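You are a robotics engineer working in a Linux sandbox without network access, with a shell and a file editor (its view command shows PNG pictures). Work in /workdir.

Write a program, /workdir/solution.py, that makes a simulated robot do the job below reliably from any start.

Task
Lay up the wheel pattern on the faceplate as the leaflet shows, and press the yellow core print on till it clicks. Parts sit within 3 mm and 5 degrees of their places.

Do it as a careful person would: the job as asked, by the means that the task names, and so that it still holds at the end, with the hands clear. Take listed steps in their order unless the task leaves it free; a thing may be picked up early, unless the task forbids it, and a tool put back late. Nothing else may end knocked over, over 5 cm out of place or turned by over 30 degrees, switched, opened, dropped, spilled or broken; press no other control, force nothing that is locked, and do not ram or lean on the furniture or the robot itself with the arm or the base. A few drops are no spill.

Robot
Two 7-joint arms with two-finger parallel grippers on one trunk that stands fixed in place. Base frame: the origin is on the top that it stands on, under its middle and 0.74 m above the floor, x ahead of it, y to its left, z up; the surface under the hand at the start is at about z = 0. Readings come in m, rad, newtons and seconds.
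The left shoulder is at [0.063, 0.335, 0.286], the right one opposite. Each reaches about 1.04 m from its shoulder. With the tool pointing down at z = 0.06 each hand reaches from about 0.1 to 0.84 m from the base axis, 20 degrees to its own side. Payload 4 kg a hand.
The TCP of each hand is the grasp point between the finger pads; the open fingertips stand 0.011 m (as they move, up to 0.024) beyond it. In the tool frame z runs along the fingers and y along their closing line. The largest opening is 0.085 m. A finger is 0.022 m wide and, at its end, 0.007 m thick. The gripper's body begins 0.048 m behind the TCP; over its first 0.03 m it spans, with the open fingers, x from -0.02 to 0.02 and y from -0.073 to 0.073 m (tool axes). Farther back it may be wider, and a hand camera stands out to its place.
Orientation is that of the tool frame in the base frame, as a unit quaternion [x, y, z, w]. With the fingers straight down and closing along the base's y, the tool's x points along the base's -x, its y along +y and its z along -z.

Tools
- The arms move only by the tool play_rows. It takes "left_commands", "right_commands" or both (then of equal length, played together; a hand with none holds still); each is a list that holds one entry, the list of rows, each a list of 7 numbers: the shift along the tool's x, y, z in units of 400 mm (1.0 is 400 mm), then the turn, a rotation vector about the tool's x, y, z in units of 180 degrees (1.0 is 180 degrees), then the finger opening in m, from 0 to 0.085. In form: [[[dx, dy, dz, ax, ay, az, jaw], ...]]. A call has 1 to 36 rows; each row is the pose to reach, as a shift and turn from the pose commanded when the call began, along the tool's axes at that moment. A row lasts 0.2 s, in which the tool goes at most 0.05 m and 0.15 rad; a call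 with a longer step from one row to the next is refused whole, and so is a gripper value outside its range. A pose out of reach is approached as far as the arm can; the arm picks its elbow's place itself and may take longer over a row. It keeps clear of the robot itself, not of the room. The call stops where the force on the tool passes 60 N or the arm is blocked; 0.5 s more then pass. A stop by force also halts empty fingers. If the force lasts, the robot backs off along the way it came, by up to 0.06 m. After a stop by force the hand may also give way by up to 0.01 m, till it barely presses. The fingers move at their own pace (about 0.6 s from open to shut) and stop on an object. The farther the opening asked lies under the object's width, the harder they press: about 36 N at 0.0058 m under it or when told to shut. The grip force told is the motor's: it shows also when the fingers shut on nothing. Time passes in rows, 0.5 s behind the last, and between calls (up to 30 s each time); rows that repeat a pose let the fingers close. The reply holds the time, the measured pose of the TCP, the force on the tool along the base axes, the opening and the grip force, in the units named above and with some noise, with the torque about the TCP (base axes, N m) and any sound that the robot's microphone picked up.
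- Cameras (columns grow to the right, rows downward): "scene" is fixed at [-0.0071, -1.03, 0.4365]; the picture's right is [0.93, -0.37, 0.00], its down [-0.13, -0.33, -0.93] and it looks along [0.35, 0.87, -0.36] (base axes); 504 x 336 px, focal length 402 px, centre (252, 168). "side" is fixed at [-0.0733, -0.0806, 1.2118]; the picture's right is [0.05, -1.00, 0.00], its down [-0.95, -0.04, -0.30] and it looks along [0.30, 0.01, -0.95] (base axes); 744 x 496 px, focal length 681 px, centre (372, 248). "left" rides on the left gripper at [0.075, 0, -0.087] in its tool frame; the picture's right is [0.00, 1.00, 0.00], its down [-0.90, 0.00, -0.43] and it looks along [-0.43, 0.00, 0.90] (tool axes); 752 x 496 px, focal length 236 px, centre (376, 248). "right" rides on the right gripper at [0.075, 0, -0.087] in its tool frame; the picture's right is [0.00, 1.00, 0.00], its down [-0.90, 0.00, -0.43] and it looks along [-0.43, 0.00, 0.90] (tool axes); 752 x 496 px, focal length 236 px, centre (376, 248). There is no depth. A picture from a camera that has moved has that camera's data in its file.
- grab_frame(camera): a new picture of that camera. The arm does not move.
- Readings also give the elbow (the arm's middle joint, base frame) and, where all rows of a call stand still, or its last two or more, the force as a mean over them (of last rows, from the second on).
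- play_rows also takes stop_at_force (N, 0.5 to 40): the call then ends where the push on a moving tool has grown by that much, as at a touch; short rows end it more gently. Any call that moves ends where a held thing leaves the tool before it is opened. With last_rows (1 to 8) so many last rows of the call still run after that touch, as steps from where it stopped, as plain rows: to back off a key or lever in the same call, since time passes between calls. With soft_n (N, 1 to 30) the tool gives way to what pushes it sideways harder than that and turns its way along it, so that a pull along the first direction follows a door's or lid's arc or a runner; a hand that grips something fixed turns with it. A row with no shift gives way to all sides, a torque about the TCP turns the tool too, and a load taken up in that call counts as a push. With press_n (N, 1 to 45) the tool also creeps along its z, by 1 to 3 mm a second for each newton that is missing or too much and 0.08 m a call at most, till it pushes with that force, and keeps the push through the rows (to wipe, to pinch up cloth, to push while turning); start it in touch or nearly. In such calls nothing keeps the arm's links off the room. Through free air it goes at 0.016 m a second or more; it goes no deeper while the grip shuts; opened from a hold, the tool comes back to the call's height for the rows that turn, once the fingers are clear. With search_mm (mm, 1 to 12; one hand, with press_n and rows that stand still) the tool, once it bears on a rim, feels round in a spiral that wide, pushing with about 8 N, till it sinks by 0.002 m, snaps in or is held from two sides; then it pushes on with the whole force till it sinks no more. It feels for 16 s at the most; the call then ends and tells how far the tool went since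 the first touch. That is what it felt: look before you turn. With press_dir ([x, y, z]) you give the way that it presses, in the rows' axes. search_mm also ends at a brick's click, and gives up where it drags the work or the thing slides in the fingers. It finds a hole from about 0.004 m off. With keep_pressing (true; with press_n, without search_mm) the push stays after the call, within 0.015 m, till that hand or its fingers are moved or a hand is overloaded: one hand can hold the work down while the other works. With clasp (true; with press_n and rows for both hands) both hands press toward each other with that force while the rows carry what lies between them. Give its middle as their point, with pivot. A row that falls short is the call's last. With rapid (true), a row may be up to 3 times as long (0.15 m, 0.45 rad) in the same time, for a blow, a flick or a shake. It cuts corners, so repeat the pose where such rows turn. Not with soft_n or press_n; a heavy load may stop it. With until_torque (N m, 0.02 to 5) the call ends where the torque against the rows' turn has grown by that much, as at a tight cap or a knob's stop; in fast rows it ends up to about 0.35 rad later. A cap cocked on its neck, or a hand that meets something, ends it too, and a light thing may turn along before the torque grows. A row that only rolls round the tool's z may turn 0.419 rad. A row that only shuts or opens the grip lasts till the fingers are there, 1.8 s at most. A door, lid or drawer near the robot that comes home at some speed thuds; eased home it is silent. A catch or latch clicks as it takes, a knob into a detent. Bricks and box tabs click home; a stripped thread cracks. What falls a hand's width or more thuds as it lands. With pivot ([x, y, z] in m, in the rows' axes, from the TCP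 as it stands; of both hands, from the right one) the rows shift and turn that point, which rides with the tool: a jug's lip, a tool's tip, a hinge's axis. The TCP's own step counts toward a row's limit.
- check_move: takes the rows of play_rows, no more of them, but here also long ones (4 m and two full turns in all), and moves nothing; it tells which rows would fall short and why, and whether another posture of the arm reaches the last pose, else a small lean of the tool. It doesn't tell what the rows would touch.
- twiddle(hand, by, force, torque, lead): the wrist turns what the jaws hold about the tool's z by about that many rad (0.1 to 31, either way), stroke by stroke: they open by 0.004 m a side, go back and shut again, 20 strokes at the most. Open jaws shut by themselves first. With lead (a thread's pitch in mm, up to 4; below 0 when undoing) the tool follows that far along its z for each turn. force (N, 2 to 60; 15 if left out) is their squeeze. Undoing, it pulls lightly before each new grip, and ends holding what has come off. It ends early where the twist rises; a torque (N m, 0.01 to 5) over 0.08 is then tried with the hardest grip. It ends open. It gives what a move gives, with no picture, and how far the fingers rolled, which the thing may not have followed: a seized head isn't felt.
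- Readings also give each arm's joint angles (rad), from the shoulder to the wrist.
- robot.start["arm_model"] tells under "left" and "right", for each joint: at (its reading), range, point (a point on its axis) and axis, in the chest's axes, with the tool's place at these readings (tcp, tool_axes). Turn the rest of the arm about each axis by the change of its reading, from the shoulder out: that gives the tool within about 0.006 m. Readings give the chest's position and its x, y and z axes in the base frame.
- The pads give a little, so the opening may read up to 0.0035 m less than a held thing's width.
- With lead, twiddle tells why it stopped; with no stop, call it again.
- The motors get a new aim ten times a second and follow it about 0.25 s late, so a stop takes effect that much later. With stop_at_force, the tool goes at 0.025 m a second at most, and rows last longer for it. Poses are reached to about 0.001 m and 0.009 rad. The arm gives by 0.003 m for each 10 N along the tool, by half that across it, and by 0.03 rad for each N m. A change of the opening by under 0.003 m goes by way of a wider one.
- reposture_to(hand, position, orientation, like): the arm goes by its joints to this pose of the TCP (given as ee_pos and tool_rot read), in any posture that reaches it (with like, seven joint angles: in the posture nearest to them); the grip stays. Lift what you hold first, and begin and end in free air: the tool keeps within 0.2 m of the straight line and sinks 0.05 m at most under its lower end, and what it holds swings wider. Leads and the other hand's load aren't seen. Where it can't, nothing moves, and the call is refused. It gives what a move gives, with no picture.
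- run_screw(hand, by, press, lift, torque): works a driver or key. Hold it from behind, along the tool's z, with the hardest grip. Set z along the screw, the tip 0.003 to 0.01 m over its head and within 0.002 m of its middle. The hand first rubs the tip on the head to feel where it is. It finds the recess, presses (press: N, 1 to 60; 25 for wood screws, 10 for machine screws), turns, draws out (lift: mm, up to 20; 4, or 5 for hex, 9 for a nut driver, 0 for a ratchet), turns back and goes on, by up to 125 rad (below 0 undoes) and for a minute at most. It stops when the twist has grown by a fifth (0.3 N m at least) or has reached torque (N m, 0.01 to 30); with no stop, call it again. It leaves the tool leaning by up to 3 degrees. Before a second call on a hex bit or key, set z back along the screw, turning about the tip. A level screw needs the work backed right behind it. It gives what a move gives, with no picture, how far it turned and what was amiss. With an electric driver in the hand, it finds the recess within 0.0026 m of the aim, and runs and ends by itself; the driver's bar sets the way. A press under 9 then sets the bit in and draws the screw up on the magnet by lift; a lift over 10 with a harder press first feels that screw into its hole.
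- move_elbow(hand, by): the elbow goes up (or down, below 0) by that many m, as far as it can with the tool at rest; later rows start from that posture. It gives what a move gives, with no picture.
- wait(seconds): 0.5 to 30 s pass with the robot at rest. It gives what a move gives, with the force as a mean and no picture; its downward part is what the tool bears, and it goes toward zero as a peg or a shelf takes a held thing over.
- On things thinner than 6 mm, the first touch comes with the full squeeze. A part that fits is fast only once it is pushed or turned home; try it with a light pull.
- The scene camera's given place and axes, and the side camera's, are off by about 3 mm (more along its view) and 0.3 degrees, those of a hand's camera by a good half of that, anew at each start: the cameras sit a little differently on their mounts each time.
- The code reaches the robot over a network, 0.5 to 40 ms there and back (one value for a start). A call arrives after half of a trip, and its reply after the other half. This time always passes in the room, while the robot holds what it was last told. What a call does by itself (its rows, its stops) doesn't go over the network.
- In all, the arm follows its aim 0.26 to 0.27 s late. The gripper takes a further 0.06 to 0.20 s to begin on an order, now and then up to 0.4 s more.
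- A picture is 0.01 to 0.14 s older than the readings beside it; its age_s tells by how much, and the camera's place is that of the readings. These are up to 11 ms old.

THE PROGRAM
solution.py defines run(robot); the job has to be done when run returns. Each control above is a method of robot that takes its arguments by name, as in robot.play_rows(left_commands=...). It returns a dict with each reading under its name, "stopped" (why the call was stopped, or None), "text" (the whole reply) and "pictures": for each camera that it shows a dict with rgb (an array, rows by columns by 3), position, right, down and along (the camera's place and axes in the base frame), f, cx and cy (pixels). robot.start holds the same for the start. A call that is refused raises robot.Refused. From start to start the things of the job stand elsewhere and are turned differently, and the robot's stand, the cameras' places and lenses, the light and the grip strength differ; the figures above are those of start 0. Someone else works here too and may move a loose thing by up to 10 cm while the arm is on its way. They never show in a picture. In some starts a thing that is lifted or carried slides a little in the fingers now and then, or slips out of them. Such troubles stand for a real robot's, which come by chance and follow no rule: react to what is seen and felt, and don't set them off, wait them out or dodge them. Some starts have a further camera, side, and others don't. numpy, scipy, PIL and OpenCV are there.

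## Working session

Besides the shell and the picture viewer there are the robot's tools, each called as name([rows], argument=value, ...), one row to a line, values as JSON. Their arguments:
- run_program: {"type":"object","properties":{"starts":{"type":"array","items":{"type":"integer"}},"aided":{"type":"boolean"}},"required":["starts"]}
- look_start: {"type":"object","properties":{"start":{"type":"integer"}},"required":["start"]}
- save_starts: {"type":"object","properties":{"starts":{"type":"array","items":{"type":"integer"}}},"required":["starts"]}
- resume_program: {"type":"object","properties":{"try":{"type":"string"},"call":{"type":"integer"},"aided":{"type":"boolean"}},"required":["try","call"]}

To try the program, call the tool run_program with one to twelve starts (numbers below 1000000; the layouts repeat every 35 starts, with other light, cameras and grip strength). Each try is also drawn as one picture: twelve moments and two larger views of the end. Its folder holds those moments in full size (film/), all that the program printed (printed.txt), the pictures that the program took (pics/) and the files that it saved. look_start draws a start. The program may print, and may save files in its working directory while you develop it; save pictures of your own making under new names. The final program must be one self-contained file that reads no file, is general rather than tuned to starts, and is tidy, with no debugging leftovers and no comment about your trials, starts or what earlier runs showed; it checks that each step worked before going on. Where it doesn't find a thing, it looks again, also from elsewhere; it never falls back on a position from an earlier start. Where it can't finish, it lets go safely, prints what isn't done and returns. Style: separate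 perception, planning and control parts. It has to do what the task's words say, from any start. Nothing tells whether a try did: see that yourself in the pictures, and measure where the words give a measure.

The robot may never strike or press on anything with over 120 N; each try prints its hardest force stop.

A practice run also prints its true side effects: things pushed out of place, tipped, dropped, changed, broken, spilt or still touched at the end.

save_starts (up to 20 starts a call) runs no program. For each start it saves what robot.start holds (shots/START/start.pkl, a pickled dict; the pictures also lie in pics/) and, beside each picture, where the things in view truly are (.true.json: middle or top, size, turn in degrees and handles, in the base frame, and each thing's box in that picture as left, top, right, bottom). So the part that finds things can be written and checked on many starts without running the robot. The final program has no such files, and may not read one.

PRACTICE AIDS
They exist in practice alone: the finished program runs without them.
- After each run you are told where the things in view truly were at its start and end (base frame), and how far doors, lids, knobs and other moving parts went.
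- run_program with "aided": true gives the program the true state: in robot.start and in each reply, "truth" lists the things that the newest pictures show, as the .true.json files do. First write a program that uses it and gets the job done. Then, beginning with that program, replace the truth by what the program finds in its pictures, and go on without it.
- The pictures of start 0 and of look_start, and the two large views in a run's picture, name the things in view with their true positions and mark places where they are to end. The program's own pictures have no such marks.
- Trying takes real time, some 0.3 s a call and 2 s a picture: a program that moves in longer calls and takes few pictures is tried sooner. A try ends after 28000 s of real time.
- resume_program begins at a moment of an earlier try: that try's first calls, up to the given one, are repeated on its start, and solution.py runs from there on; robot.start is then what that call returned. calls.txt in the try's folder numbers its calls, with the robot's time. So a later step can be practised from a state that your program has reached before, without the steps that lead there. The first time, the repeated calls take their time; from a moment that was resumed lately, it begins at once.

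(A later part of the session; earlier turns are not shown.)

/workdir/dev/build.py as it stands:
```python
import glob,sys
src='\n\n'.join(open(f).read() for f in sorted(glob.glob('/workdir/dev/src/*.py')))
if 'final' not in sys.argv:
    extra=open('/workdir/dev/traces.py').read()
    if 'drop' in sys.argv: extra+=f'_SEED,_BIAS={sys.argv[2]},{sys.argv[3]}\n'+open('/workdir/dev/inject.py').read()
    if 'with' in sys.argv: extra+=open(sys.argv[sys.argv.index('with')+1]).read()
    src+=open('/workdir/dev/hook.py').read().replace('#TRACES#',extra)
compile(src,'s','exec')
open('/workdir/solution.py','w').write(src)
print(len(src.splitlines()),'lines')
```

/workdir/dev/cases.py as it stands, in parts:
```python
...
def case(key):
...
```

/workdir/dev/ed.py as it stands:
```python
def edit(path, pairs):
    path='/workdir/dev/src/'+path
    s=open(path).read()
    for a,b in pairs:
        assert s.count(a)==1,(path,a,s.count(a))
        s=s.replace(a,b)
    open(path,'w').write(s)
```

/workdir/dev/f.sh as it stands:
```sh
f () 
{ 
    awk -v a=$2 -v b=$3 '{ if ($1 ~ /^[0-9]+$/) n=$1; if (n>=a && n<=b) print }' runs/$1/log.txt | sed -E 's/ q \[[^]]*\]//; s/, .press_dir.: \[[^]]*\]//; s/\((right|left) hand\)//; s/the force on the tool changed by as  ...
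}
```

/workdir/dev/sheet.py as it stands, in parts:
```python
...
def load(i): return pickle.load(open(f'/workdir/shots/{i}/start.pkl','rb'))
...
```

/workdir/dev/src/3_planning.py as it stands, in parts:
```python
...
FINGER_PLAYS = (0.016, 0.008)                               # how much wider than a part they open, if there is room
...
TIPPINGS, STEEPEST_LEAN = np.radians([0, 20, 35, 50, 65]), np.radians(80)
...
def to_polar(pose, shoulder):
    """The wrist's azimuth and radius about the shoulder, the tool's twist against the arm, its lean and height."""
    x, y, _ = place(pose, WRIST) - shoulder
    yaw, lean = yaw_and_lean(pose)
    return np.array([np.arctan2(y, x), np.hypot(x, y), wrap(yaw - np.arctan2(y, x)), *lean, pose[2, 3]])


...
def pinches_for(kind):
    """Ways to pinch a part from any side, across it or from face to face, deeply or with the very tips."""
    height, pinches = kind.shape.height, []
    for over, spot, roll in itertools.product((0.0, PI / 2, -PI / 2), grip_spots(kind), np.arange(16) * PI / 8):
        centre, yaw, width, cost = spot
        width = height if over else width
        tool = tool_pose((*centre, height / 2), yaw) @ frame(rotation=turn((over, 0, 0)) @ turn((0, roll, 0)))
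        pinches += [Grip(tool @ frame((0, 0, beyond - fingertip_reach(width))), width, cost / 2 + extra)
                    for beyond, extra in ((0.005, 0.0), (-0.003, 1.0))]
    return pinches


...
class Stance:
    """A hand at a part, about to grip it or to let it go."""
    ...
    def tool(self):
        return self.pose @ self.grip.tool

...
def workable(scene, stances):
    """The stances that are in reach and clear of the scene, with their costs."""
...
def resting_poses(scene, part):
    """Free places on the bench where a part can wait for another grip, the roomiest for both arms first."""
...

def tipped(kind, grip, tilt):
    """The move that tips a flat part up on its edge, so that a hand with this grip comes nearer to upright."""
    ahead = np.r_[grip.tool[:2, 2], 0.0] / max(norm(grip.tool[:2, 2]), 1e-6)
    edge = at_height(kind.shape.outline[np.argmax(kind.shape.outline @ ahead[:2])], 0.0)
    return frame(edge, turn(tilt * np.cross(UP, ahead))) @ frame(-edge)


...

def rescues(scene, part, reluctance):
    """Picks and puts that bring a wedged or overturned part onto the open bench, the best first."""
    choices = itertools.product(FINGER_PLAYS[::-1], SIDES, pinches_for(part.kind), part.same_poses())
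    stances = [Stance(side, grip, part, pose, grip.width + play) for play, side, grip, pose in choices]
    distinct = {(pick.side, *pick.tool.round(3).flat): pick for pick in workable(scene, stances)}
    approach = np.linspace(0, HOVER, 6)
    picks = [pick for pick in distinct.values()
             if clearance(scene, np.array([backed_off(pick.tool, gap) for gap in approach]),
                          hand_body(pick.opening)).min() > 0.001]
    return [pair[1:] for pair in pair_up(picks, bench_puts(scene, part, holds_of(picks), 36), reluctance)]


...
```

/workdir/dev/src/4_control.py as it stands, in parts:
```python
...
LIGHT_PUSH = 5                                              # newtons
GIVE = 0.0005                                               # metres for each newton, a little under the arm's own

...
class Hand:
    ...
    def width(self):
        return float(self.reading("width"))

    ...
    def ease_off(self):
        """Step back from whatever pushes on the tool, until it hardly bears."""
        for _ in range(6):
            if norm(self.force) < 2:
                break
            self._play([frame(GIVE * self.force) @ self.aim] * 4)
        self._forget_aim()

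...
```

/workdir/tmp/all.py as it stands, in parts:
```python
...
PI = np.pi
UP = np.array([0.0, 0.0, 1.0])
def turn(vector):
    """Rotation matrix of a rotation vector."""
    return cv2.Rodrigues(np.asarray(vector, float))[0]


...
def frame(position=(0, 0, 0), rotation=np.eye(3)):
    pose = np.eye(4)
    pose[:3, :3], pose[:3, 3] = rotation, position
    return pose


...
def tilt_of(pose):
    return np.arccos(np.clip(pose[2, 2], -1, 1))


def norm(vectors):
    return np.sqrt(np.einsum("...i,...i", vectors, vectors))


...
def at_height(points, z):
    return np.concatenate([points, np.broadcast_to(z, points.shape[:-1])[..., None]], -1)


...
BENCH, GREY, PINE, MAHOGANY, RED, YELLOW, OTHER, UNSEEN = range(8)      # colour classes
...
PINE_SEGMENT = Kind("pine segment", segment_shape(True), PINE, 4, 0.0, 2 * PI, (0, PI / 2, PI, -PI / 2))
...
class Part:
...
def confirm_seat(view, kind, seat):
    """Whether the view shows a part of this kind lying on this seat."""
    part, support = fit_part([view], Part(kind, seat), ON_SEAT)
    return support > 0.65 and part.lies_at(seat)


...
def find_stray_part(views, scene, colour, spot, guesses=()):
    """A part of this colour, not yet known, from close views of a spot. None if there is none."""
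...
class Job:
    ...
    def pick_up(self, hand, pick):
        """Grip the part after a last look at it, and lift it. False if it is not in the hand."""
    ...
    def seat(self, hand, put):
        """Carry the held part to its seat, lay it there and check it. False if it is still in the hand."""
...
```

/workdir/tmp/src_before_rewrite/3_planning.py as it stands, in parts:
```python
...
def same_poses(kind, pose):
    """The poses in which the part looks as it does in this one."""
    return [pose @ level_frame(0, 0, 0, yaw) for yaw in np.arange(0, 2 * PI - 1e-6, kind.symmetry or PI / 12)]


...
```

View /workdir/tmp/a.png

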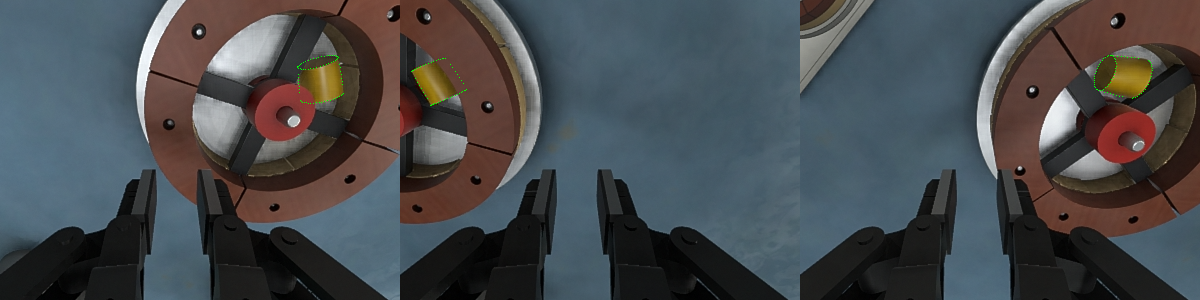

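```bash
cd /workdir/dev; python - <<'EOF'
from ed import edit
edit('3_planning.py',[("((0.005, 0.0), (-0.003, 1.0))]","((0.005, 0.0), (-0.003, 1.0), (-0.0105, 4.0))]")])
EOF
cat > ev2.sh <<'EOF'
#!/bin/bash
# short account of drop tests
for d in /workdir/runs/$1*; do echo == $(basename $d) $(tail -n1 $d/printed.txt | cut -c1-120); grep -E "^(INJECT|find_stray|rescues|tamp|Traceback|pick_up.*False|seat.*False|confirm_seat.*False)|left the tool|REFUSED" $d/log.txt | sed 's/array//g; s/ q \[[^]]*\]//; s/np.float64//g' | sed -E "s/find_stray_part \[[0-9.]+s\] \(\(\[[^]]*\]\), /   FS /; s/'press_dir': \[[^]]*\]//; s/ at \[[^]]*\] from plate//; s/ -> .*//; s/stopped in row.*left the tool.*/SLIP/; s/ \[[0-9.]+s\]//; s/'support', //" | cut -c1-110 | uniq | head -${2:-30} | tr '\n' ';' | sed 's/INJECT/\n INJ/g; s/   */ /g'; echo; done
EOF
chmod +x ev2.sh; cd ..; python dev/build.py drop 1 1.0
```

```text
1960 lines
```

run_program(starts=[36,41,42,43,44,45], aided=true)

```text
start 36: the program ran to its end; ended at 1139 s after 633 calls; force stops 0; side effects: none; picture: runs/016_start36/film.png
truly, at the start (base frame, m): notched pine segment middle [0.268, 0.022, 0.012], turned -17.0 degrees; mahogany segment middle [0.092, -0.508, 0.012], turned 147.0 degrees; notched pine segment middle [0.113, -0.086, 0.012], turned -167.0 degrees; mahogany segment middle [0.29, -0.384, 0.012], turned 31.0 degrees; notched pine segment middle [0.395, 0.026, 0.012], turned 175.0 degrees; mahogany segment middle [0.44, -0.703, 0.012], turned 136.0 degrees; notched pine segment middle [0.499, -0.039, 0.012], turned -1.0 degrees; mahogany segment middle [0.507, -0.433, 0.012], turned -7.0 degrees; spoke cross middle [0.431, 0.285, 0.006], turned -151.0 degrees; low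 hub middle [0.497, -0.267, 0.006], turned -41.0 degrees; tall hub middle [0.311, -0.5, 0.012], turned 87.0 degrees; core print middle [0.311, -0.56, 0.014], turned 110.0 degrees; leaflet middle [0.659, -0.196, 0.133], turned -90.0 degrees
truly, at the end (base frame, m): notched pine segment middle [0.35, -0.123, 0.04], turned 89.0 degrees; mahogany segment middle [0.296, -0.254, 0.064], turned -135.0 degrees; notched pine segment middle [0.35, -0.276, 0.04], turned -91.0 degrees; mahogany segment middle [0.404, -0.145, 0.064], turned 45.0 degrees; notched pine segment middle [0.427, -0.2, 0.04], turned 0.0 degrees; mahogany segment middle [0.296, -0.146, 0.064], turned 136.0 degrees; notched pine segment middle [0.274, -0.2, 0.04], turned -180.0 degrees; mahogany segment middle [0.404, -0.254, 0.064], turned -46.0 degrees; spoke cross middle [0.349, -0.2, 0.046], turned 180.0 degrees; low hub middle [0.351, -0.2, 0.034], turned -173.0 degrees; tall hub middle [0.351, -0.2, 0.064], turned 84.0 degrees; core print middle [0.35, -0.2, 0.092], turned -61.0 degrees

start 41: the program ran to its end; ended at 997 s after 575 calls; force stops 0; side effects: none; picture: runs/016_start41/film.png
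truly, at the start (base frame, m): notched pine segment middle [-0.008, 0.545, 0.012], turned 138.0 degrees; mahogany segment middle [0.007, 0.137, 0.012], turned 164.0 degrees; notched pine segment middle [0.2, 0.515, 0.012], turned -13.0 degrees; mahogany segment middle [0.111, 0.194, 0.012], turned 4.0 degrees; notched pine segment middle [0.293, 0.49, 0.012], turned 2.0 degrees; mahogany segment middle [0.304, 0.093, 0.012], turned 4.0 degrees; notched pine segment middle [0.473, 0.518, 0.012], turned -9.0 degrees; mahogany segment middle [0.383, 0.072, 0.012], turned -1.0 degrees; spoke cross middle [0.403, 0.747, 0.006], turned 3.0 degrees; low hub middle [0.181, -0.022, 0.006], turned -130.0 degrees; tall hub middle [0.37, -0.043, 0.012], turned -1.0 degrees; core print middle [0.376, -0.146, 0.014], turned 175.0 degrees; leaflet middle [0.533, 0.169, 0.133], turned -88.0 degrees; mahogany plank middle [0.6, -0.212, 0.039], turned -92.0 degrees; mahogany plank middle [0.6, -0.22, 0.013], turned -87.0 degrees
truly, at the end (base frame, m): notched pine segment middle [0.251, 0.376, 0.04], turned 90.0 degrees; mahogany segment middle [0.195, 0.246, 0.064], turned -135.0 degrees; notched pine segment middle [0.25, 0.224, 0.04], turned -90.0 degrees; mahogany segment middle [0.196, 0.355, 0.064], turned 135.0 degrees; notched pine segment middle [0.326, 0.299, 0.04], turned 0.0 degrees; mahogany segment middle [0.305, 0.354, 0.064], turned 45.0 degrees; notched pine segment middle [0.174, 0.301, 0.04], turned -180.0 degrees; mahogany segment middle [0.304, 0.245, 0.064], turned -45.0 degrees; spoke cross middle [0.25, 0.3, 0.046], turned 0.0 degrees; low hub middle [0.249, 0.3, 0.034], turned -107.0 degrees; tall hub middle [0.25, 0.3, 0.064], turned -5.0 degrees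; core print middle [0.25, 0.3, 0.09], turned 172.0 degrees

start 42: the program ran to its end; ended at 852 s after 520 calls; force stops 0; side effects: none; picture: runs/016_start42/film.png
truly, at the start (base frame, m): notched pine segment middle [0.198, 0.139, 0.012], turned 19.0 degrees; mahogany segment middle [0.15, -0.077, 0.012], turned -69.0 degrees; notched pine segment middle [0.177, 0.309, 0.012], turned -1.0 degrees; mahogany segment middle [0.292, -0.077, 0.012], turned 8.0 degrees; notched pine segment middle [0.332, 0.334, 0.012], turned -172.0 degrees; mahogany segment middle [0.39, -0.119, 0.012], turned 10.0 degrees; notched pine segment middle [0.428, 0.283, 0.012], turned -175.0 degrees; mahogany segment middle [0.484, -0.114, 0.012], turned -2.0 degrees; spoke cross middle [0.312, 0.567, 0.006], turned -84.0 degrees; low hub middle [0.358, -0.305, 0.006], turned 75.0 degrees; tall hub middle [0.143, -0.256, 0.012], turned -60.0 degrees; core print middle [0.507, -0.234, 0.014], turned 73.0 degrees; leaflet middle [0.652, 0.142, 0.133], turned -93.0 degrees
truly, at the end (base frame, m): notched pine segment middle [0.35, 0.023, 0.04], turned -90.0 degrees; mahogany segment middle [0.295, 0.046, 0.064], turned -135.0 degrees; notched pine segment middle [0.427, 0.1, 0.04], turned 0.0 degrees; mahogany segment middle [0.404, 0.154, 0.064], turned 45.0 degrees; notched pine segment middle [0.35, 0.177, 0.04], turned 90.0 degrees; mahogany segment middle [0.296, 0.154, 0.064], turned 135.0 degrees; notched pine segment middle [0.273, 0.1, 0.04], turned 180.0 degrees; mahogany segment middle [0.404, 0.045, 0.064], turned -45.0 degrees; spoke cross middle [0.349, 0.1, 0.046], turned -90.0 degrees; low hub middle [0.349, 0.1, 0.034], turned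 73.0 degrees; tall hub middle [0.351, 0.1, 0.064], turned 54.0 degrees; core print middle [0.35, 0.1, 0.09], turned 69.0 degrees

start 43: the program ran to its end; ended at 912 s after 535 calls; force stops 0; side effects: none; picture: runs/016_start43/film.png
truly, at the start (base frame, m): notched pine segment middle [0.167, 0.163, 0.012], turned 20.0 degrees; mahogany segment middle [0.2, -0.054, 0.012], turned -15.0 degrees; notched pine segment middle [0.295, 0.305, 0.012], turned -32.0 degrees; mahogany segment middle [0.326, -0.227, 0.012], turned -3.0 degrees; notched pine segment middle [0.462, 0.246, 0.012], turned -14.0 degrees; mahogany segment middle [0.403, -0.157, 0.012], turned 2.0 degrees; notched pine segment middle [0.519, 0.453, 0.012], turned -3.0 degrees; mahogany segment middle [0.498, -0.184, 0.012], turned -8.0 degrees; spoke cross middle [0.255, 0.508, 0.006], turned 81.0 degrees; low hub middle [0.512, -0.344, 0.006], turned -1.0 degrees; tall hub middle [0.286, -0.405, 0.012], turned 170.0 degrees; core print middle [0.172, -0.204, 0.014], turned 72.0 degrees; leaflet middle [0.649, 0.142, 0.133], turned -85.0 degrees
truly, at the end (base frame, m): notched pine segment middle [0.273, 0.05, 0.04], turned 180.0 degrees; mahogany segment middle [0.405, 0.104, 0.064], turned 45.0 degrees; notched pine segment middle [0.427, 0.049, 0.04], turned -1.0 degrees; mahogany segment middle [0.296, -0.005, 0.064], turned -135.0 degrees; notched pine segment middle [0.35, 0.127, 0.04], turned 90.0 degrees; mahogany segment middle [0.404, -0.005, 0.064], turned -45.0 degrees; notched pine segment middle [0.35, -0.027, 0.04], turned -90.0 degrees; mahogany segment middle [0.295, 0.104, 0.064], turned 135.0 degrees; spoke cross middle [0.35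, 0.049, 0.046], turned 90.0 degrees; low hub middle [0.349, 0.05, 0.034], turned 14.0 degrees; tall hub middle [0.35, 0.049, 0.064], turned 154.0 degrees; core print middle [0.35, 0.05, 0.09], turned 76.0 degrees

start 44: the program ran to its end; ended at 2417 s after 1136 calls; force stops 0; side effects: none; picture: runs/016_start44/film.png
truly, at the start (base frame, m): notched pine segment middle [0.144, 0.151, 0.012], turned -150.0 degrees; mahogany segment middle [0.13, -0.188, 0.012], turned 179.0 degrees; notched pine segment middle [0.272, 0.206, 0.012], turned 6.0 degrees; mahogany segment middle [0.3, -0.228, 0.012], turned -29.0 degrees; notched pine segment middle [0.396, 0.233, 0.012], turned -2.0 degrees; mahogany segment middle [0.464, -0.158, 0.012], turned -94.0 degrees; notched pine segment middle [0.5, 0.208, 0.012], turned -8.0 degrees; mahogany segment middle [0.629, -0.29, 0.012], turned 72.0 degrees; spoke cross middle [0.446, 0.48, 0.006], turned 150.0 degrees; low hub middle [0.389, -0.448, 0.006], turned -150.0 degrees; tall hub middle [0.348, -0.35, 0.012], turned -179.0 degrees; core print middle [0.199, -0.242, 0.014], turned 19.0 degrees; leaflet middle [0.659, 0.0, 0.133], turned -90.0 degrees; mahogany plank middle [0.7, -0.512, 0.039], turned -92.0 degrees
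truly, at the end (base frame, m): notched pine segment middle [0.263, 0.164, 0.012], turned -30.0 degrees; mahogany segment middle [0.13, -0.188, 0.012], turned 179.0 degrees; notched pine segment middle [0.427, 0.0, 0.04], turned 0.0 degrees; mahogany segment middle [0.3, -0.228, 0.012], turned -29.0 degrees; notched pine segment middle [0.35, 0.077, 0.04], turned 90.0 degrees; mahogany segment middle [0.464, -0.158, 0.012], turned -94.0 degrees; notched pine segment middle [0.292, -0.026, 0.04], turned -1.0 degrees; mahogany segment middle [0.629, -0.29, 0.012], turned 72.0 degrees; spoke cross middle [0.446, 0.48, 0.006], turned 150.0 degrees; low hub middle [0.351, 0.0, 0.034], turned -150.0 degrees; tall hub middle [0.348, -0.35, 0.012], turned -179.0 degrees; core print middle [0.199, -0.242, 0.014], turned 19.0 degrees
Not done: the pine segment could not be gripped and laid. Still to lay: 2 x pine segment, 1 x spoke cross, 4 x mahogany segment, 1 x tall hub, 1 x core print.

start 45: the program ran to its end; ended at 702 s after 425 calls; force stops 0; side effects: none; picture: runs/016_start45/film.png
truly, at the start (base frame, m): notched pine segment middle [0.197, -0.061, 0.012], turned 133.0 degrees; mahogany segment middle [0.131, -0.52, 0.012], turned -180.0 degrees; notched pine segment middle [0.315, 0.027, 0.012], turned 3.0 degrees; mahogany segment middle [0.331, -0.428, 0.012], turned -2.0 degrees; notched pine segment middle [0.421, 0.056, 0.012], turned 15.0 degrees; mahogany segment middle [0.407, -0.428, 0.012], turned 1.0 degrees; notched pine segment middle [0.578, 0.065, 0.012], turned -92.0 degrees; mahogany segment middle [0.483, -0.428, 0.012], turned -1.0 degrees; spoke cross middle [0.472, 0.339, 0.006], turned -35.0 degrees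; low hub middle [0.151, -0.3, 0.006], turned -161.0 degrees; tall hub middle [0.265, -0.631, 0.012], turned 39.0 degrees; core print middle [0.572, -0.479, 0.014], turned -103.0 degrees; mahogany plank middle [0.7, -0.712, 0.039], turned -92.0 degrees; mahogany plank middle [0.7, -0.72, 0.013], turned -87.0 degrees; leaflet middle [0.637, -0.205, 0.133], turned -88.0 degrees
truly, at the end (base frame, m): notched pine segment middle [0.351, -0.124, 0.04], turned 90.0 degrees; mahogany segment middle [0.296, -0.254, 0.064], turned -135.0 degrees; notched pine segment middle [0.426, -0.201, 0.04], turned 0.0 degrees; mahogany segment middle [0.296, -0.146, 0.064], turned 135.0 degrees; notched pine segment middle [0.35, -0.276, 0.04], turned -90.0 degrees; mahogany segment middle [0.404, -0.146, 0.064], turned 45.0 degrees; notched pine segment middle [0.273, -0.2, 0.04], turned 180.0 degrees; mahogany segment middle [0.404, -0.255, 0.064], turned -45.0 degrees; spoke cross middle [0.35, -0.2, 0.046], turned -90.0 degrees; low hub middle [0.35, -0.2, 0.034], turned -135.0 degrees; tall hub middle [0.35, -0.2, 0.064], turned 39.0 degrees; core print middle [0.35, -0.2, 0.09], turned -52.0 degrees; flange clip middle [0.35, 0.98, 0.022], turned -90.0 degrees
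```

```bash
cd /workdir; . dev/f.sh; f 016_start36 612 640 250 | grep -v "^update"; dev/ev2.sh 016_start44 45; dev/ev2.sh 016_start36 | tail -4
```

```text
  613 play r 4  t 1102.2 [0.3537, -0.1975, 0.1291] w 0.0304 F [0.1, -0.1, -0.3]  
  614 play r 13 {'stop_at_force': 3} t 1104.5 [0.353, -0.198, 0.1208] w 0.0304 F [0.2, 0.0, 0.0] stopped in row 9 : FORCE
  615 play r 3 {'press_n': 5, 'search_mm': 4} t 1112.4 [0.3516, -0.1976, 0.1095] w 0.0304 F [-0.3, -1.2, 1.0] stopped in row 3 : it sank and bears again, or is held from two sides; the commanded pose is now t {'the right tool went since the first tou
  616 play r 3 {'press_n': 5, 'soft_n': 1.5} t 1113.6 [0.3516, -0.1976, 0.1093] w 0.0304 F [-0.3, -1.0, 4.9]  
  617 play r 6 {'press_n': 12} t 1115.3 [0.3515, -0.1981, 0.1077] w 0.0304 F [-1.4, -4.5, 13.0]  {'heard': 'snap'}
thread [0.0s] (True, 'height', -0.6, 'off', ([-0.5,  0.1, -0.6, -0.9, -0.4, -0.3]))
  618 play r 4  t 1116.7 [0.3509, -0.1987, 0.111] w 0.0304 F [3.0, 1.2, 0.3]  {'heard': 'pop'}
  619 play r 4  t 1118.0 [0.3519, -0.1989, 0.1107] w 0.0304 F [0.0, 1.0, -0.9]  
  620 play r 3  t 1119.8 [0.3519, -0.1989, 0.1107] w 0.048 F [0.6, -0.1, 0.0]  
  621 play r 3  t 1120.9 [0.3541, -0.1996, 0.1403] w 0.048 F [0.4, 0.3, -0.2]  
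  622 pic right
confirm_seat [0.1s] (True, 'core print', 'support', 0.92, ([ 0.1, -0.2,  1.7,  0. ,  0.1, -0. ]))
  623 play r 3  t 1122.3 [0.3527, -0.1977, 0.16] w 0.048 F [-0.9, 0.1, -0.5]  
  624 play r 3  t 1123.9 [0.3527, -0.1977, 0.1599] w 0.0015 F [-0.6, -0.4, -0.5]  
  625 play r 4  t 1125.2 [0.349, -0.2001, 0.1379] w 0.0015 F [0.7, -0.2, 0.7]  
  626 play r 6 {'stop_at_force': 4} t 1127.0 [0.3499, -0.1998, 0.1294] w 0.0015 F [-0.2, -0.4, 0.7] stopped in row 6 : FORCE
  627 play r 6 {'press_n': 30} t 1128.7 [0.3497, -0.1992, 0.1293] w 0.0 F [-5.5, -2.9, 28.6]  
  628 play r 4  t 1129.8 [0.3475, -0.2019, 0.1328] w 0.0016 F [0.0, -0.5, -0.4] stopped in row 3 : the held thing left the tool; the commanded pose is now the measured one 
  629 play r 3  t 1131.0 [0.3473, -0.2019, 0.1515] w 0.0016 F [-0.5, -0.2, 0.3]  
  630 play r 3  t 1132.7 [0.347, -0.202, 0.1516] w 0.0853 F [0.6, 0.7, 1.2]  
tamp [0.1s] ('clicked', True)
  631 pic right
confirm_seat [0.1s] (True, 'core print', 'support', 0.95, ([-0.3, -0.6,  1.2, -0.1,  0.2,  0. ]))
seat [0.8s] True
  633 play r 27  t 1139.0 [0.2919, -0.6885, 0.3487] w 0.0853 F [0.4, 0.5, 0.3]  
== 016_start44 Not done: the pine segment could not be gripped and laid. Still to lay: 2 x pine segment, 1 x spoke cross, 4 x mahogany

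 INJ low hub 0.399; FS 3, ('low 0.412,-0.405,180', 1.0)); 123 play l 19 t 227.7 [0.379, 0.1378, 0.1361] w 0.0265 F [0.1, 0.5, -0.9] SLIP;
 INJ pine segment 0.095; FS 3, ('pine 0.387,0.172,-141 z0.029 tilt90', 0.92));rescues ('pine 0.387,0.172,-141 z0.029 tilt90', 12429); FS 3, ('pine 0.311,0.231,92', 1.0));
 INJ pine segment 0.056; FS 3, ('pine 0.303,-0.026,-4 z0.040 tilt180', 0.98));rescues ('pine 0.303,-0.026,-4 z0.040 tilt180', 39);pick_up False; FS 3, ('pine 0.303,-0.026,-4 z0.040 tilt180', 0.99));rescues ('pine 0.303,-0.026,-4 z0.040 tilt180', 39);pick_up False; FS 3, ('pine 0.301,-0.024,0 z0.040 tilt180', 0.99));rescues ('pine 0.301,-0.024,0 z0.040 tilt180', 62);pick_up False; FS 3, ('pine 0.301,-0.025,-0 z0.040 tilt180', 1.0));rescues ('pine 0.301,-0.025,-0 z0.040 tilt180', 0);seat False;rescues ('pine 0.301,-0.025,-0 z0.040 tilt180', 0);seat False;rescues ('pine 0.301,-0.025,-0 z0.040 tilt180', 0);seat False; 443 play l 36 t 880.6 [0.3606, -0.0402, 0.1598] w 0.0266 F [0.6, 0.7, -0.4] SLIP; FS 3, ('pine 0.348,-0.042,-99', 0.96));rescues ('pine 0.301,-0.025,-0 z0.040 tilt180', 0);seat False;rescues ('pine 0.301,-0.025,-0 z0.040 tilt180', 0);seat False;rescues ('pine 0.301,-0.025,-0 z0.040 tilt180', 0);seat False;rescues ('pine 0.301,-0.025,-0 z0.040 tilt180', 0);seat False;rescues ('pine 0.301,-0.025,-0 z0.040 tilt180', 0);seat False;rescues ('pine 0.301,-0.025,-0 z0.040 tilt180', 0);seat False;rescues ('pine 0.301,-0.025,-0 z0.040 tilt180', 0);seat False;rescues ('pine 0.301,-0.025,-0 z0.040 tilt180', 0);seat False;rescues ('pine 0.301,-0.025,-0 z0.040 tilt180', 0); 907 play l 5 t 1911.8 [0.3274, 0.2003, 0.077] w 0.026 F [-0.6, 0.5, -0.6] SLIP; FS 3, ('pine 0.310,0.209,-92', 1.0));
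 INJ pine segment 0.087; FS 3, ('pine 0.341,-0.263,-74 z0.074 tilt45', 0.91));
 INJ mahogany segment 0.159; FS 3, ('maho 0.348,-0.343,88 z0.025 tilt34', 0.99));
 INJ tall hub 0.209; FS 3, ('tall 0.358,-0.413,-42', 0.97));
 INJ core print 0.089; FS 3, ('core 0.468,-0.423,44 z0.014 tilt180', 0.96));rescues ('core 0.468,-0.423,44 z0.014 tilt180', 894); FS 3, ('core 0.324,-0.007,55 z0.015 tilt96', 0.99));rescues ('core 0.324,-0.007,55 z0.015 tilt96', 14931); 628 play r 4 t 1129.8 [0.3475, -0.2019, 0.1328] w 0.0016 F [0.0, -0.5, -0.4] SLIP;tamp ('clicked', True);
```

```bash
cd /workdir; python - <<'EOF'
import pickle
R=pickle.load(open('runs/016_start36/rec.pkl','rb'))
for n in (617,618,627,628,629):
    r=R[n][2]; print(n,r.get('heard'),r['right_ee_pos'],[ (t['centre'],t.get('tilt')) for t in r.get('truth',[]) if 'print' in t['name']])
print(R[628][2]['text'][:1200]); print(R[618][1])
EOF
. dev/f.sh; for d in runs/013* runs/015* runs/016*; do grep -A2 "'snap'" $d/log.txt | grep " play " | head -2 | sed -E 's/ q \[[^]]*\]//; s/, .press_dir.: \[[^]]*\]//' | cut -c1-130 | sed "s|^|$(basename $d | cut -c1-3,10-)|"; done
```

```text
617 snap [0.3515, -0.1981, 0.1077] [([0.35, -0.2, 0.09], 0)]
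618 pop [0.3509, -0.1987, 0.111] [([0.349, -0.2, 0.094], 0)]
627 None [0.3497, -0.1992, 0.1293] [([0.35, -0.2, 0.092], 0)]
628 None [0.3475, -0.2019, 0.1328] [([0.35, -0.2, 0.092], 0)]
629 None [0.3473, -0.2019, 0.1515] [([0.35, -0.2, 0.092], 0)]
clock: 1129.8
left_ee_pos: [0.307, 0.652, 0.3496]
left_tool_rot: [0.995, 0.024, 0.098, -0.003]
left_wrist_force: [-0.6, -0.4, 0.7]
left_mean force: [-0.32, -0.42, 0.22]
left_torque: [0.02, 0.0, 0.01]
left_width: 0.0482
left_finger_force: 0.1
left_joint angles: [-1.187, 0.147, -0.168, 1.583, -0.141, 1.306, 1.002]
left_elbow: [0.0783, 0.3892, 0.7025]
right_ee_pos: [0.3475, -0.2019, 0.1328]
right_tool_rot: [0.925, 0.38, 0.001, 0.0]
right_wrist_force: [0.0, -0.5, -0.4]
right_mean force: [-0.8, -0.01, 0.7]
right_torque: [0.01, -0.04, -0.01]
right_width: 0.0016
right_finger_force: 0.1
right_joint angles: [0.052, 0.328, -0.452, 2.175, 0.229, 0.682, 0.119]
right_elbow: [0.1909, -0.3303, 0.6837]
right joints allow a turn about the tool's z of: [4.887, -4.189]
chest position: [-0.0001, -0.0, 0.2856]
chest axes: [[1.0, 0.0, 0.0], [0.0, 1.0, 0.0], [0.0, 0.0, 1.0]]
stopped in row 3 (right hand): the held thing left the tool; the commanded pose is now the measured one
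{'right_commands': [[[-0.005352, 0.003058, -0.016148, 0.0, 0.0, 0.0, 0.022], [-0.005352, 0.003058, -0.016148, 0.0, 0.0, 0.0, 0.022], [-0.005352, 0.003058, -0.016148, 0.0, 0.0, 0.0, 0.022], [-0.005352, 0.003058, -0.016148, 0.0, 0.0, 0.0, 0.022]]]}
01323  315 play l 6 {'press_n': 18} t 580.3 [0.3502, -0.0013, 0.1063] w 0.0306 F [-4.1, 3.2, 16.3]  {'heard': 'snap'}
01323  316 play l 4  t 581.8 [0.3501, -0.0012, 0.1063] w 0.0306 F [2.0, -1.9, -1.2]  
01324  358 play r 6 {'press_n': 18} t 634.3 [0.3508, -0.2002, 0.1018] w 0.03 F [-3.1, -0.9, 14.5]  {'heard': 'snap'}
01324  359 play r 4  t 635.6 [0.3508, -0.2003, 0.1018] w 0.03 F [3.0, 1.4, -2.5]  
01535  622 play l 6 {'press_n': 30} t 1058.5 [0.3508, -0.1018, 0.1284] w 0.0016 F [-0.3, 0.4, 2.7] stopped in row 3 (left hand): the he
01535  623 play l 4  t 1059.8 [0.3507, -0.102, 0.1295] w 0.0018 F [0.3, -0.7, -0.3]  
01538  545 play l 6 {'press_n': 30} t 935.7 [0.2507, 0.0491, 0.1281] w 0.0 F [-1.5, 7.0, 29.1]  {'heard': 'snap'}
01538  546 play l 4  t 936.8 [0.2492, 0.052, 0.1313] w 0.0025 F [0.5, 0.2, 0.6] stopped in row 3 (left hand): the held thing left the t
01539  585 play l 6 {'press_n': 30} t 974.6 [0.3505, 0.2, 0.1281] w 0.0001 F [-6.0, 3.4, 29.0]  {'heard': 'snap'}
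01539  586 play l 4  t 975.6 [0.3468, 0.2009, 0.1305] w 0.0015 F [-0.5, 0.0, 0.3] stopped in row 3 (left hand): the held thing left the
01540  532 play l 6 {'press_n': 30} t 857.9 [0.3512, -0.0002, 0.128] w 0.0001 F [-4.0, 6.4, 29.7]  {'heard': 'snap'}
01540  533 play l 4  t 859.2 [0.3489, 0.0029, 0.1284] w 0.0011 F [0.1, -0.3, 0.5] stopped in row 4 (left hand): the held thing left the
01636  617 play r 6 {'press_n': 12} t 1115.3 [0.3515, -0.1981, 0.1077] w 0.0304 F [-1.4, -4.5, 13.0]  {'heard': 'snap'}
01636  618 play r 4  t 1116.7 [0.3509, -0.1987, 0.111] w 0.0304 F [3.0, 1.2, 0.3]  {'heard': 'pop'}
01641  562 play r 6 {'press_n': 12} t 970.1 [0.2519, 0.3027, 0.1018] w 0.0308 F [-1.8, -3.8, 10.8]  {'heard': 'snap'}
01641  563 play r 4  t 971.5 [0.2519, 0.3026, 0.1017] w 0.0308 F [1.5, 4.0, 1.8]  
01642  512 play r 6 {'press_n': 12} t 837.2 [0.3473, 0.1089, 0.1094] w 0.0301 F [0.0, -0.4, 12.3]  {'heard': 'snap'}
01642  513 play r 4  t 838.5 [0.3473, 0.1088, 0.1094] w 0.0301 F [2.6, 0.9, 1.5]  
01643  527 play l 6 {'press_n': 12} t 897.2 [0.35, 0.0471, 0.107] w 0.031 F [-2.1, 2.7, 11.5]  {'heard': 'snap'}
01643  528 play l 4  t 898.8 [0.35, 0.0473, 0.107] w 0.031 F [2.0, -3.0, -5.7]  
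01645  415 play r 6 {'press_n': 12} t 685.5 [0.3486, -0.1995, 0.1061] w 0.0308 F [-0.9, -4.9, 14.0]  {'heard': 'snap'}
01645  416 play r 4  t 686.8 [0.3486, -0.1996, 0.1061] w 0.0308 F [3.2, 3.7, -5.1]  
```

```bash
cd /workdir; python - <<'EOF'
import pickle
R=pickle.load(open('runs/016_start36/rec.pkl','rb'))
for n in range(619,634):
    r=R[n][2]; print(n,R[n][0],r.get('heard'),r.get('right_ee_pos'),r.get('right_wrist_force'),[ (t['centre'],t.get('tilt')) for t in r.get('truth',[]) if 'print' in t['name'] or 'tall' in t['name']])
EOF
. dev/f.sh; f 016_start44 215 262 200 | grep -v "^update\|play l 3 \| pic "
```

```text
619 play_rows None [0.3519, -0.1989, 0.1107] [0.0, 1.0, -0.9] [([0.351, -0.2, 0.064], 0), ([0.35, -0.201, 0.094], 0)]
620 play_rows None [0.3519, -0.1989, 0.1107] [0.6, -0.1, 0.0] [([0.351, -0.2, 0.064], 0), ([0.35, -0.2, 0.092], 0)]
621 play_rows None [0.3541, -0.1996, 0.1403] [0.4, 0.3, -0.2] [([0.351, -0.2, 0.064], 0), ([0.35, -0.2, 0.092], 0)]
622 grab_frame None None None [([0.351, -0.2, 0.064], 0), ([0.35, -0.2, 0.092], 0)]
623 play_rows None [0.3527, -0.1977, 0.16] [-0.9, 0.1, -0.5] [([0.351, -0.2, 0.064], 0), ([0.35, -0.2, 0.092], 0)]
624 play_rows None [0.3527, -0.1977, 0.1599] [-0.6, -0.4, -0.5] [([0.351, -0.2, 0.064], 0), ([0.35, -0.2, 0.092], 0)]
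625 play_rows None [0.349, -0.2001, 0.1379] [0.7, -0.2, 0.7] [([0.351, -0.2, 0.064], 0), ([0.35, -0.2, 0.092], 0)]
626 play_rows snap [0.3499, -0.1998, 0.1294] [-0.2, -0.4, 0.7] [([0.351, -0.2, 0.064], 0), ([0.35, -0.2, 0.092], 0)]
627 play_rows None [0.3497, -0.1992, 0.1293] [-5.5, -2.9, 28.6] [([0.351, -0.2, 0.064], 0), ([0.35, -0.2, 0.092], 0)]
628 play_rows None [0.3475, -0.2019, 0.1328] [0.0, -0.5, -0.4] [([0.351, -0.2, 0.064], 0), ([0.35, -0.2, 0.092], 0)]
629 play_rows None [0.3473, -0.2019, 0.1515] [-0.5, -0.2, 0.3] [([0.351, -0.2, 0.064], 0), ([0.35, -0.2, 0.092], 0)]
630 play_rows None [0.347, -0.202, 0.1516] [0.6, 0.7, 1.2] [([0.351, -0.2, 0.064], 0), ([0.35, -0.2, 0.092], 0)]
631 grab_frame None None None [([0.351, -0.2, 0.064], 0), ([0.35, -0.2, 0.092], 0)]
632 check_move None None None [([0.351, -0.2, 0.064], 0), ([0.35, -0.2, 0.092], 0)]
633 play_rows None [0.2919, -0.6885, 0.3487] [0.4, 0.5, 0.3] [([0.351, -0.2, 0.064], 0), ([0.35, -0.2, 0.092], 0)]
  215 play l 23  t 390.6 [0.253, 0.0888, 0.1603] w 0.0256 F [0.3, 0.4, -0.2]  
find_stray_part [4.2s] (([ 0.306, -0.023]), 3, ('pine 0.303,-0.026,-4 z0.040 tilt180', 'support', 0.98))
search [5.2s] ('pine segment', 'pine 0.143,0.151,-150; pine 0.303,-0.026,-4 z0.040 tilt180')
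rescues [1.7s] ('pine 0.303,-0.026,-4 z0.040 tilt180', 39)
choose [2.7s] ('pine segment', [('left', 2.7, ([ 0.311, -0.05 ,  0.064]), ([-26.,   0., -45.])), ('left', 4.7, ([0.31 , 0.218, 0.083]), ([-126.,    0.,   70.]))], 4.0)
  221 play l 27  t 405.5 [0.3096, -0.0507, 0.1141] w 0.0516 F [0.5, 0.0, 0.3]  
  223 play l 2  t 406.7 [0.311, -0.0499, 0.1095] w 0.0516 F [-0.2, 0.0, 0.2]  
  224 play l 11 {'stop_at_force': 6} t 409.2 [0.3114, -0.0508, 0.0723] w 0.0516 F [2.7, -2.5, -1.4] stopped in row 10 : FORCE
  226 play l 6  t 412.2 [0.3103, -0.0494, 0.1233] w 0.0516 F [0.1, 1.1, 0.8]  
pick_up [0.2s] False
  228 play l 11  t 415.0 [0.2822, 0.0034, 0.1901] w 0.0516 F [-0.5, 0.0, 0.5]  
unexplained_spots [0.0s] [([ 0.304, -0.017])]
  231 play l 7  t 417.3 [0.3128, 0.1058, 0.1611] w 0.0516 F [0.4, 0.1, 0.6]  
  234 play l 10  t 420.1 [0.1849, 0.0161, 0.16] w 0.0516 F [-0.2, 0.2, 0.6]  
  237 play l 23  t 425.4 [0.2514, 0.0944, 0.1607] w 0.0516 F [-0.5, 0.0, -0.3]  
find_stray_part [4.5s] (([ 0.304, -0.017]), 3, ('pine 0.303,-0.026,-4 z0.040 tilt180', 'support', 0.99))
search [5.5s] ('pine segment', 'pine 0.143,0.151,-150; pine 0.303,-0.026,-4 z0.040 tilt180')
rescues [1.6s] ('pine 0.303,-0.026,-4 z0.040 tilt180', 39)
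choose [2.4s] ('pine segment', [('left', 3.0, ([ 0.303, -0.067,  0.064]), ([-33.,   0., -45.])), ('left', 4.7, ([0.308, 0.188, 0.095]), ([-130.,   -0.,   70.]))], 4.3)
  243 play l 27  t 440.0 [0.3024, -0.0675, 0.1145] w 0.0516 F [-0.5, 0.0, 1.0]  
  245 play l 2  t 441.3 [0.3024, -0.0676, 0.1091] w 0.0516 F [0.4, -0.1, 0.5]  
  246 play l 11 {'stop_at_force': 6} t 444.1 [0.3022, -0.0666, 0.0636] w 0.0516 F [0.4, -0.5, -0.3]  
  249 play l 6  t 453.1 [0.3019, -0.0665, 0.1136] w 0.0522 F [0.3, 0.0, 0.3]  
pick_up [0.4s] False
  251 play l 19  t 457.6 [0.2825, 0.0045, 0.1894] w 0.0522 F [1.3, 0.3, 0.0]  
unexplained_spots [0.0s] [([ 0.304, -0.014])]
  254 play l 7  t 459.9 [0.313, 0.108, 0.1608] w 0.0522 F [0.2, 0.3, 0.1]  
  257 play l 10  t 462.6 [0.1849, 0.0187, 0.161] w 0.0522 F [-0.8, 0.2, -0.2]  
  260 play l 23  t 468.0 [0.2503, 0.0971, 0.1608] w 0.0522 F [1.4, 0.3, -0.2]  
find_stray_part [4.7s] (([ 0.304, -0.014]), 3, ('pine 0.301,-0.024,0 z0.040 tilt180', 'support', 0.99))
search [5.8s] ('pine segment', 'pine 0.143,0.151,-150; pine 0.301,-0.024,0 z0.040 tilt180')
rescues [1.9s] ('pine 0.301,-0.024,0 z0.040 tilt180', 62)
```

```bash
cd /workdir/dev; python - <<'EOF'
from ed import edit
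edit('4_control.py',[
("GIVE = 0.0005                                               # metres for each newton, a little under the arm's own",
 "GIVE = 0.00025                                              # metres for each newton, a little under the arm's own"),
("        for _ in range(6):\n            if norm(self.force) < 2:","        for _ in range(8):\n            if norm(self.force) < 2.5:"),
])
s=open('src/3_planning.py').read()
a=s.index('def tipped(kind'); b=s.index('def rescues(')
new='''def releases(kind, grip):
    """Costs and poses, against a flat resting pose, in which a part with this grip can be let go.

    It may be tipped on its edge, to bring the hand nearer upright, and then falls on its underside.
    Failing that it is left upside down, to be turned over where there is room.
    """
    lean = np.arccos(np.clip(-grip.tool[2, 2], -1, 1))
    ahead = np.r_[grip.tool[:2, 2], 0.0] / max(np.sin(lean), 1e-6)
    edge = at_height(kind.shape.outline[np.argmax(kind.shape.outline @ ahead[:2])], 0.0)
    for tilt in TIPPINGS:
        if -0.1 < lean - tilt < STEEPEST_LEAN:
            yield 3 * tilt, frame(edge, turn(tilt * np.cross(UP, ahead))) @ frame(-edge)
    if lean > PI - STEEPEST_LEAN:
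        yield 7.0, kind.shape.flip


def bench_puts(scene, part, holds, count):
    """Stances that leave a part on the bench, in one of so many resting poses, the best first."""
    poses = (same for pose in resting_poses(scene, part) for same in Part(part.kind, pose).same_poses())
    poses, puts = list(itertools.islice(poses, count)), []
    for side, grip in holds:
        for cost, release in releases(part.kind, grip):
            stances = [Stance(side, grip, part, pose @ release, grip.width + FINGER_PLAYS[0]) for pose in poses]
            puts += [replace(put, cost=put.cost + cost) for put in workable(scene, stances)]
    return sorted(puts, key=lambda put: put.cost)


'''
open('src/3_planning.py','w').write(s[:a]+new+s[b:])
EOF
cd ..; grep -B13 -m1 -E "^find_stray.*pine 0.303" runs/016_start44/log.txt | grep " pic "; cat > tmp/c7.py <<'EOF'
import sys; sys.path.insert(0,'/workdir/dev')
from cases import *
sc,V,kind,mid=case(('016_start44',(210,213,216),PINE_SEGMENT,(.303,-.026,.04)))
p=find_stray_part(V,sc,PINE,mid); sc.loose.append(p); S=pickle.load(open('/workdir/tmp/strays.pkl','rb'))
def show(sc,p):
    t=time.time(); L=rescues(sc,p,lambda h:0); print(len(L),round(time.time()-t)); seen=set()
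    for a,b in L:
        if id(a) in seen: continue
        seen.add(id(a))
        print('    ',a.side,'w',a.grip.width.__round__(3),'play',round(a.opening-a.grip.width,3),'gc',round(a.grip.cost,1),'pick',round(a.cost,1),np.degrees(to_polar(a.tool,sc.shoulders[a.side])[2:5]).round(),'put',round(b.cost,1),np.degrees(to_polar(b.tool,sc.shoulders[a.side])[2:5]).round(),'tilt',np.degrees(tilt_of(b.pose)).round(),b.tool[:3,3].round(2))
        if len(seen)>3: break
show(sc,p)
for k in 'egh':
    sc,V,kind,mid=case(k); p=Part(kind,S[k]); sc.loose.append(p); show(sc,p)
EOF
python tmp/c7.py
```

```text
  207 pic left
  210 pic left
  213 pic left
  216 pic left
800 6
     left w 0.036 play 0.016 gc 0.9 pick 0.7 [-9. -0.  0.] put 7.2 [-8. -0. -0.] tilt 180.0 [0.35 0.23 0.03]
     right w 0.036 play 0.016 gc 0.9 pick 0.7 [64.  0. -0.] put 7.3 [-93.   0.  -0.] tilt 180.0 [ 0.19 -0.03  0.03]
     right w 0.036 play 0.016 gc 0.9 pick 0.8 [-116.   -0.    0.] put 7.2 [87. -0. -0.] tilt 180.0 [ 0.19 -0.03  0.03]
     left w 0.036 play 0.016 gc 1.9 pick 0.5 [-9. -0.  0.] put 7.2 [-8. -0. -0.] tilt 180.0 [0.35 0.23 0.04]
3724 15
     left w 0.036 play 0.016 gc 0.9 pick 2.2 [ 43.   9. -60.] put 3.0 [-43.   0.  78.] tilt 35.0 [ 0.32 -0.2   0.07]
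     left w 0.036 play 0.016 gc 0.6 pick 2.5 [ 49.   7. -59.] put 3.0 [32. -0. 78.] tilt 35.0 [ 0.41 -0.14  0.07]
     left w 0.036 play 0.016 gc 0.6 pick 2.2 [-134.   -8.   81.] put 3.6 [ 83.   0. -55.] tilt 35.0 [ 0.37 -0.14  0.08]
     left w 0.036 play 0.016 gc 0.9 pick 2.0 [-139.  -10.   82.] put 3.6 [ 93.  -0. -55.] tilt 35.0 [ 0.38 -0.13  0.08]
6801 24
     left w 0.036 play 0.016 gc 0.9 pick 1.5 [ 40.   1. -45.] put 4.6 [-100.    0.   70.] tilt 65.0 [0.38 0.08 0.1 ]
     left w 0.036 play 0.016 gc 0.6 pick 2.2 [ 33.   1. -45.] put 4.5 [-87.  -0.  70.] tilt 65.0 [0.43 0.06 0.1 ]
     right w 0.036 play 0.016 gc 0.9 pick 2.0 [-22.   1. -45.] put 4.5 [56.  0. 70.] tilt 65.0 [0.36 0.12 0.1 ]
     right w 0.036 play 0.016 gc 0.6 pick 2.3 [-30.   1. -45.] put 4.5 [27. -0. 70.] tilt 65.0 [0.4  0.13 0.1 ]
8550 36
     left w 0.036 play 0.016 gc 0.6 pick 1.4 [-118.   -0.   68.] put 4.6 [-45.  -0. -63.] tilt 50.0 [0.39 0.03 0.09]
     left w 0.036 play 0.016 gc 0.6 pick 1.5 [ 70.   0. -45.] put 4.6 [-72.  -0.  70.] tilt 65.0 [ 0.39 -0.02  0.1 ]
     left w 0.036 play 0.016 gc 0.9 pick 1.3 [-111.   -0.   67.] put 4.5 [ 92.   0. -63.] tilt 50.0 [0.38 0.02 0.09]
     left w 0.036 play 0.016 gc 0.9 pick 1.4 [ 77.   0. -45.] put 4.5 [-87.   0.  70.] tilt 65.0 [ 0.38 -0.    0.1 ]
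```

```bash
cd /workdir; python dev/build.py
```

```text
1943 lines
```

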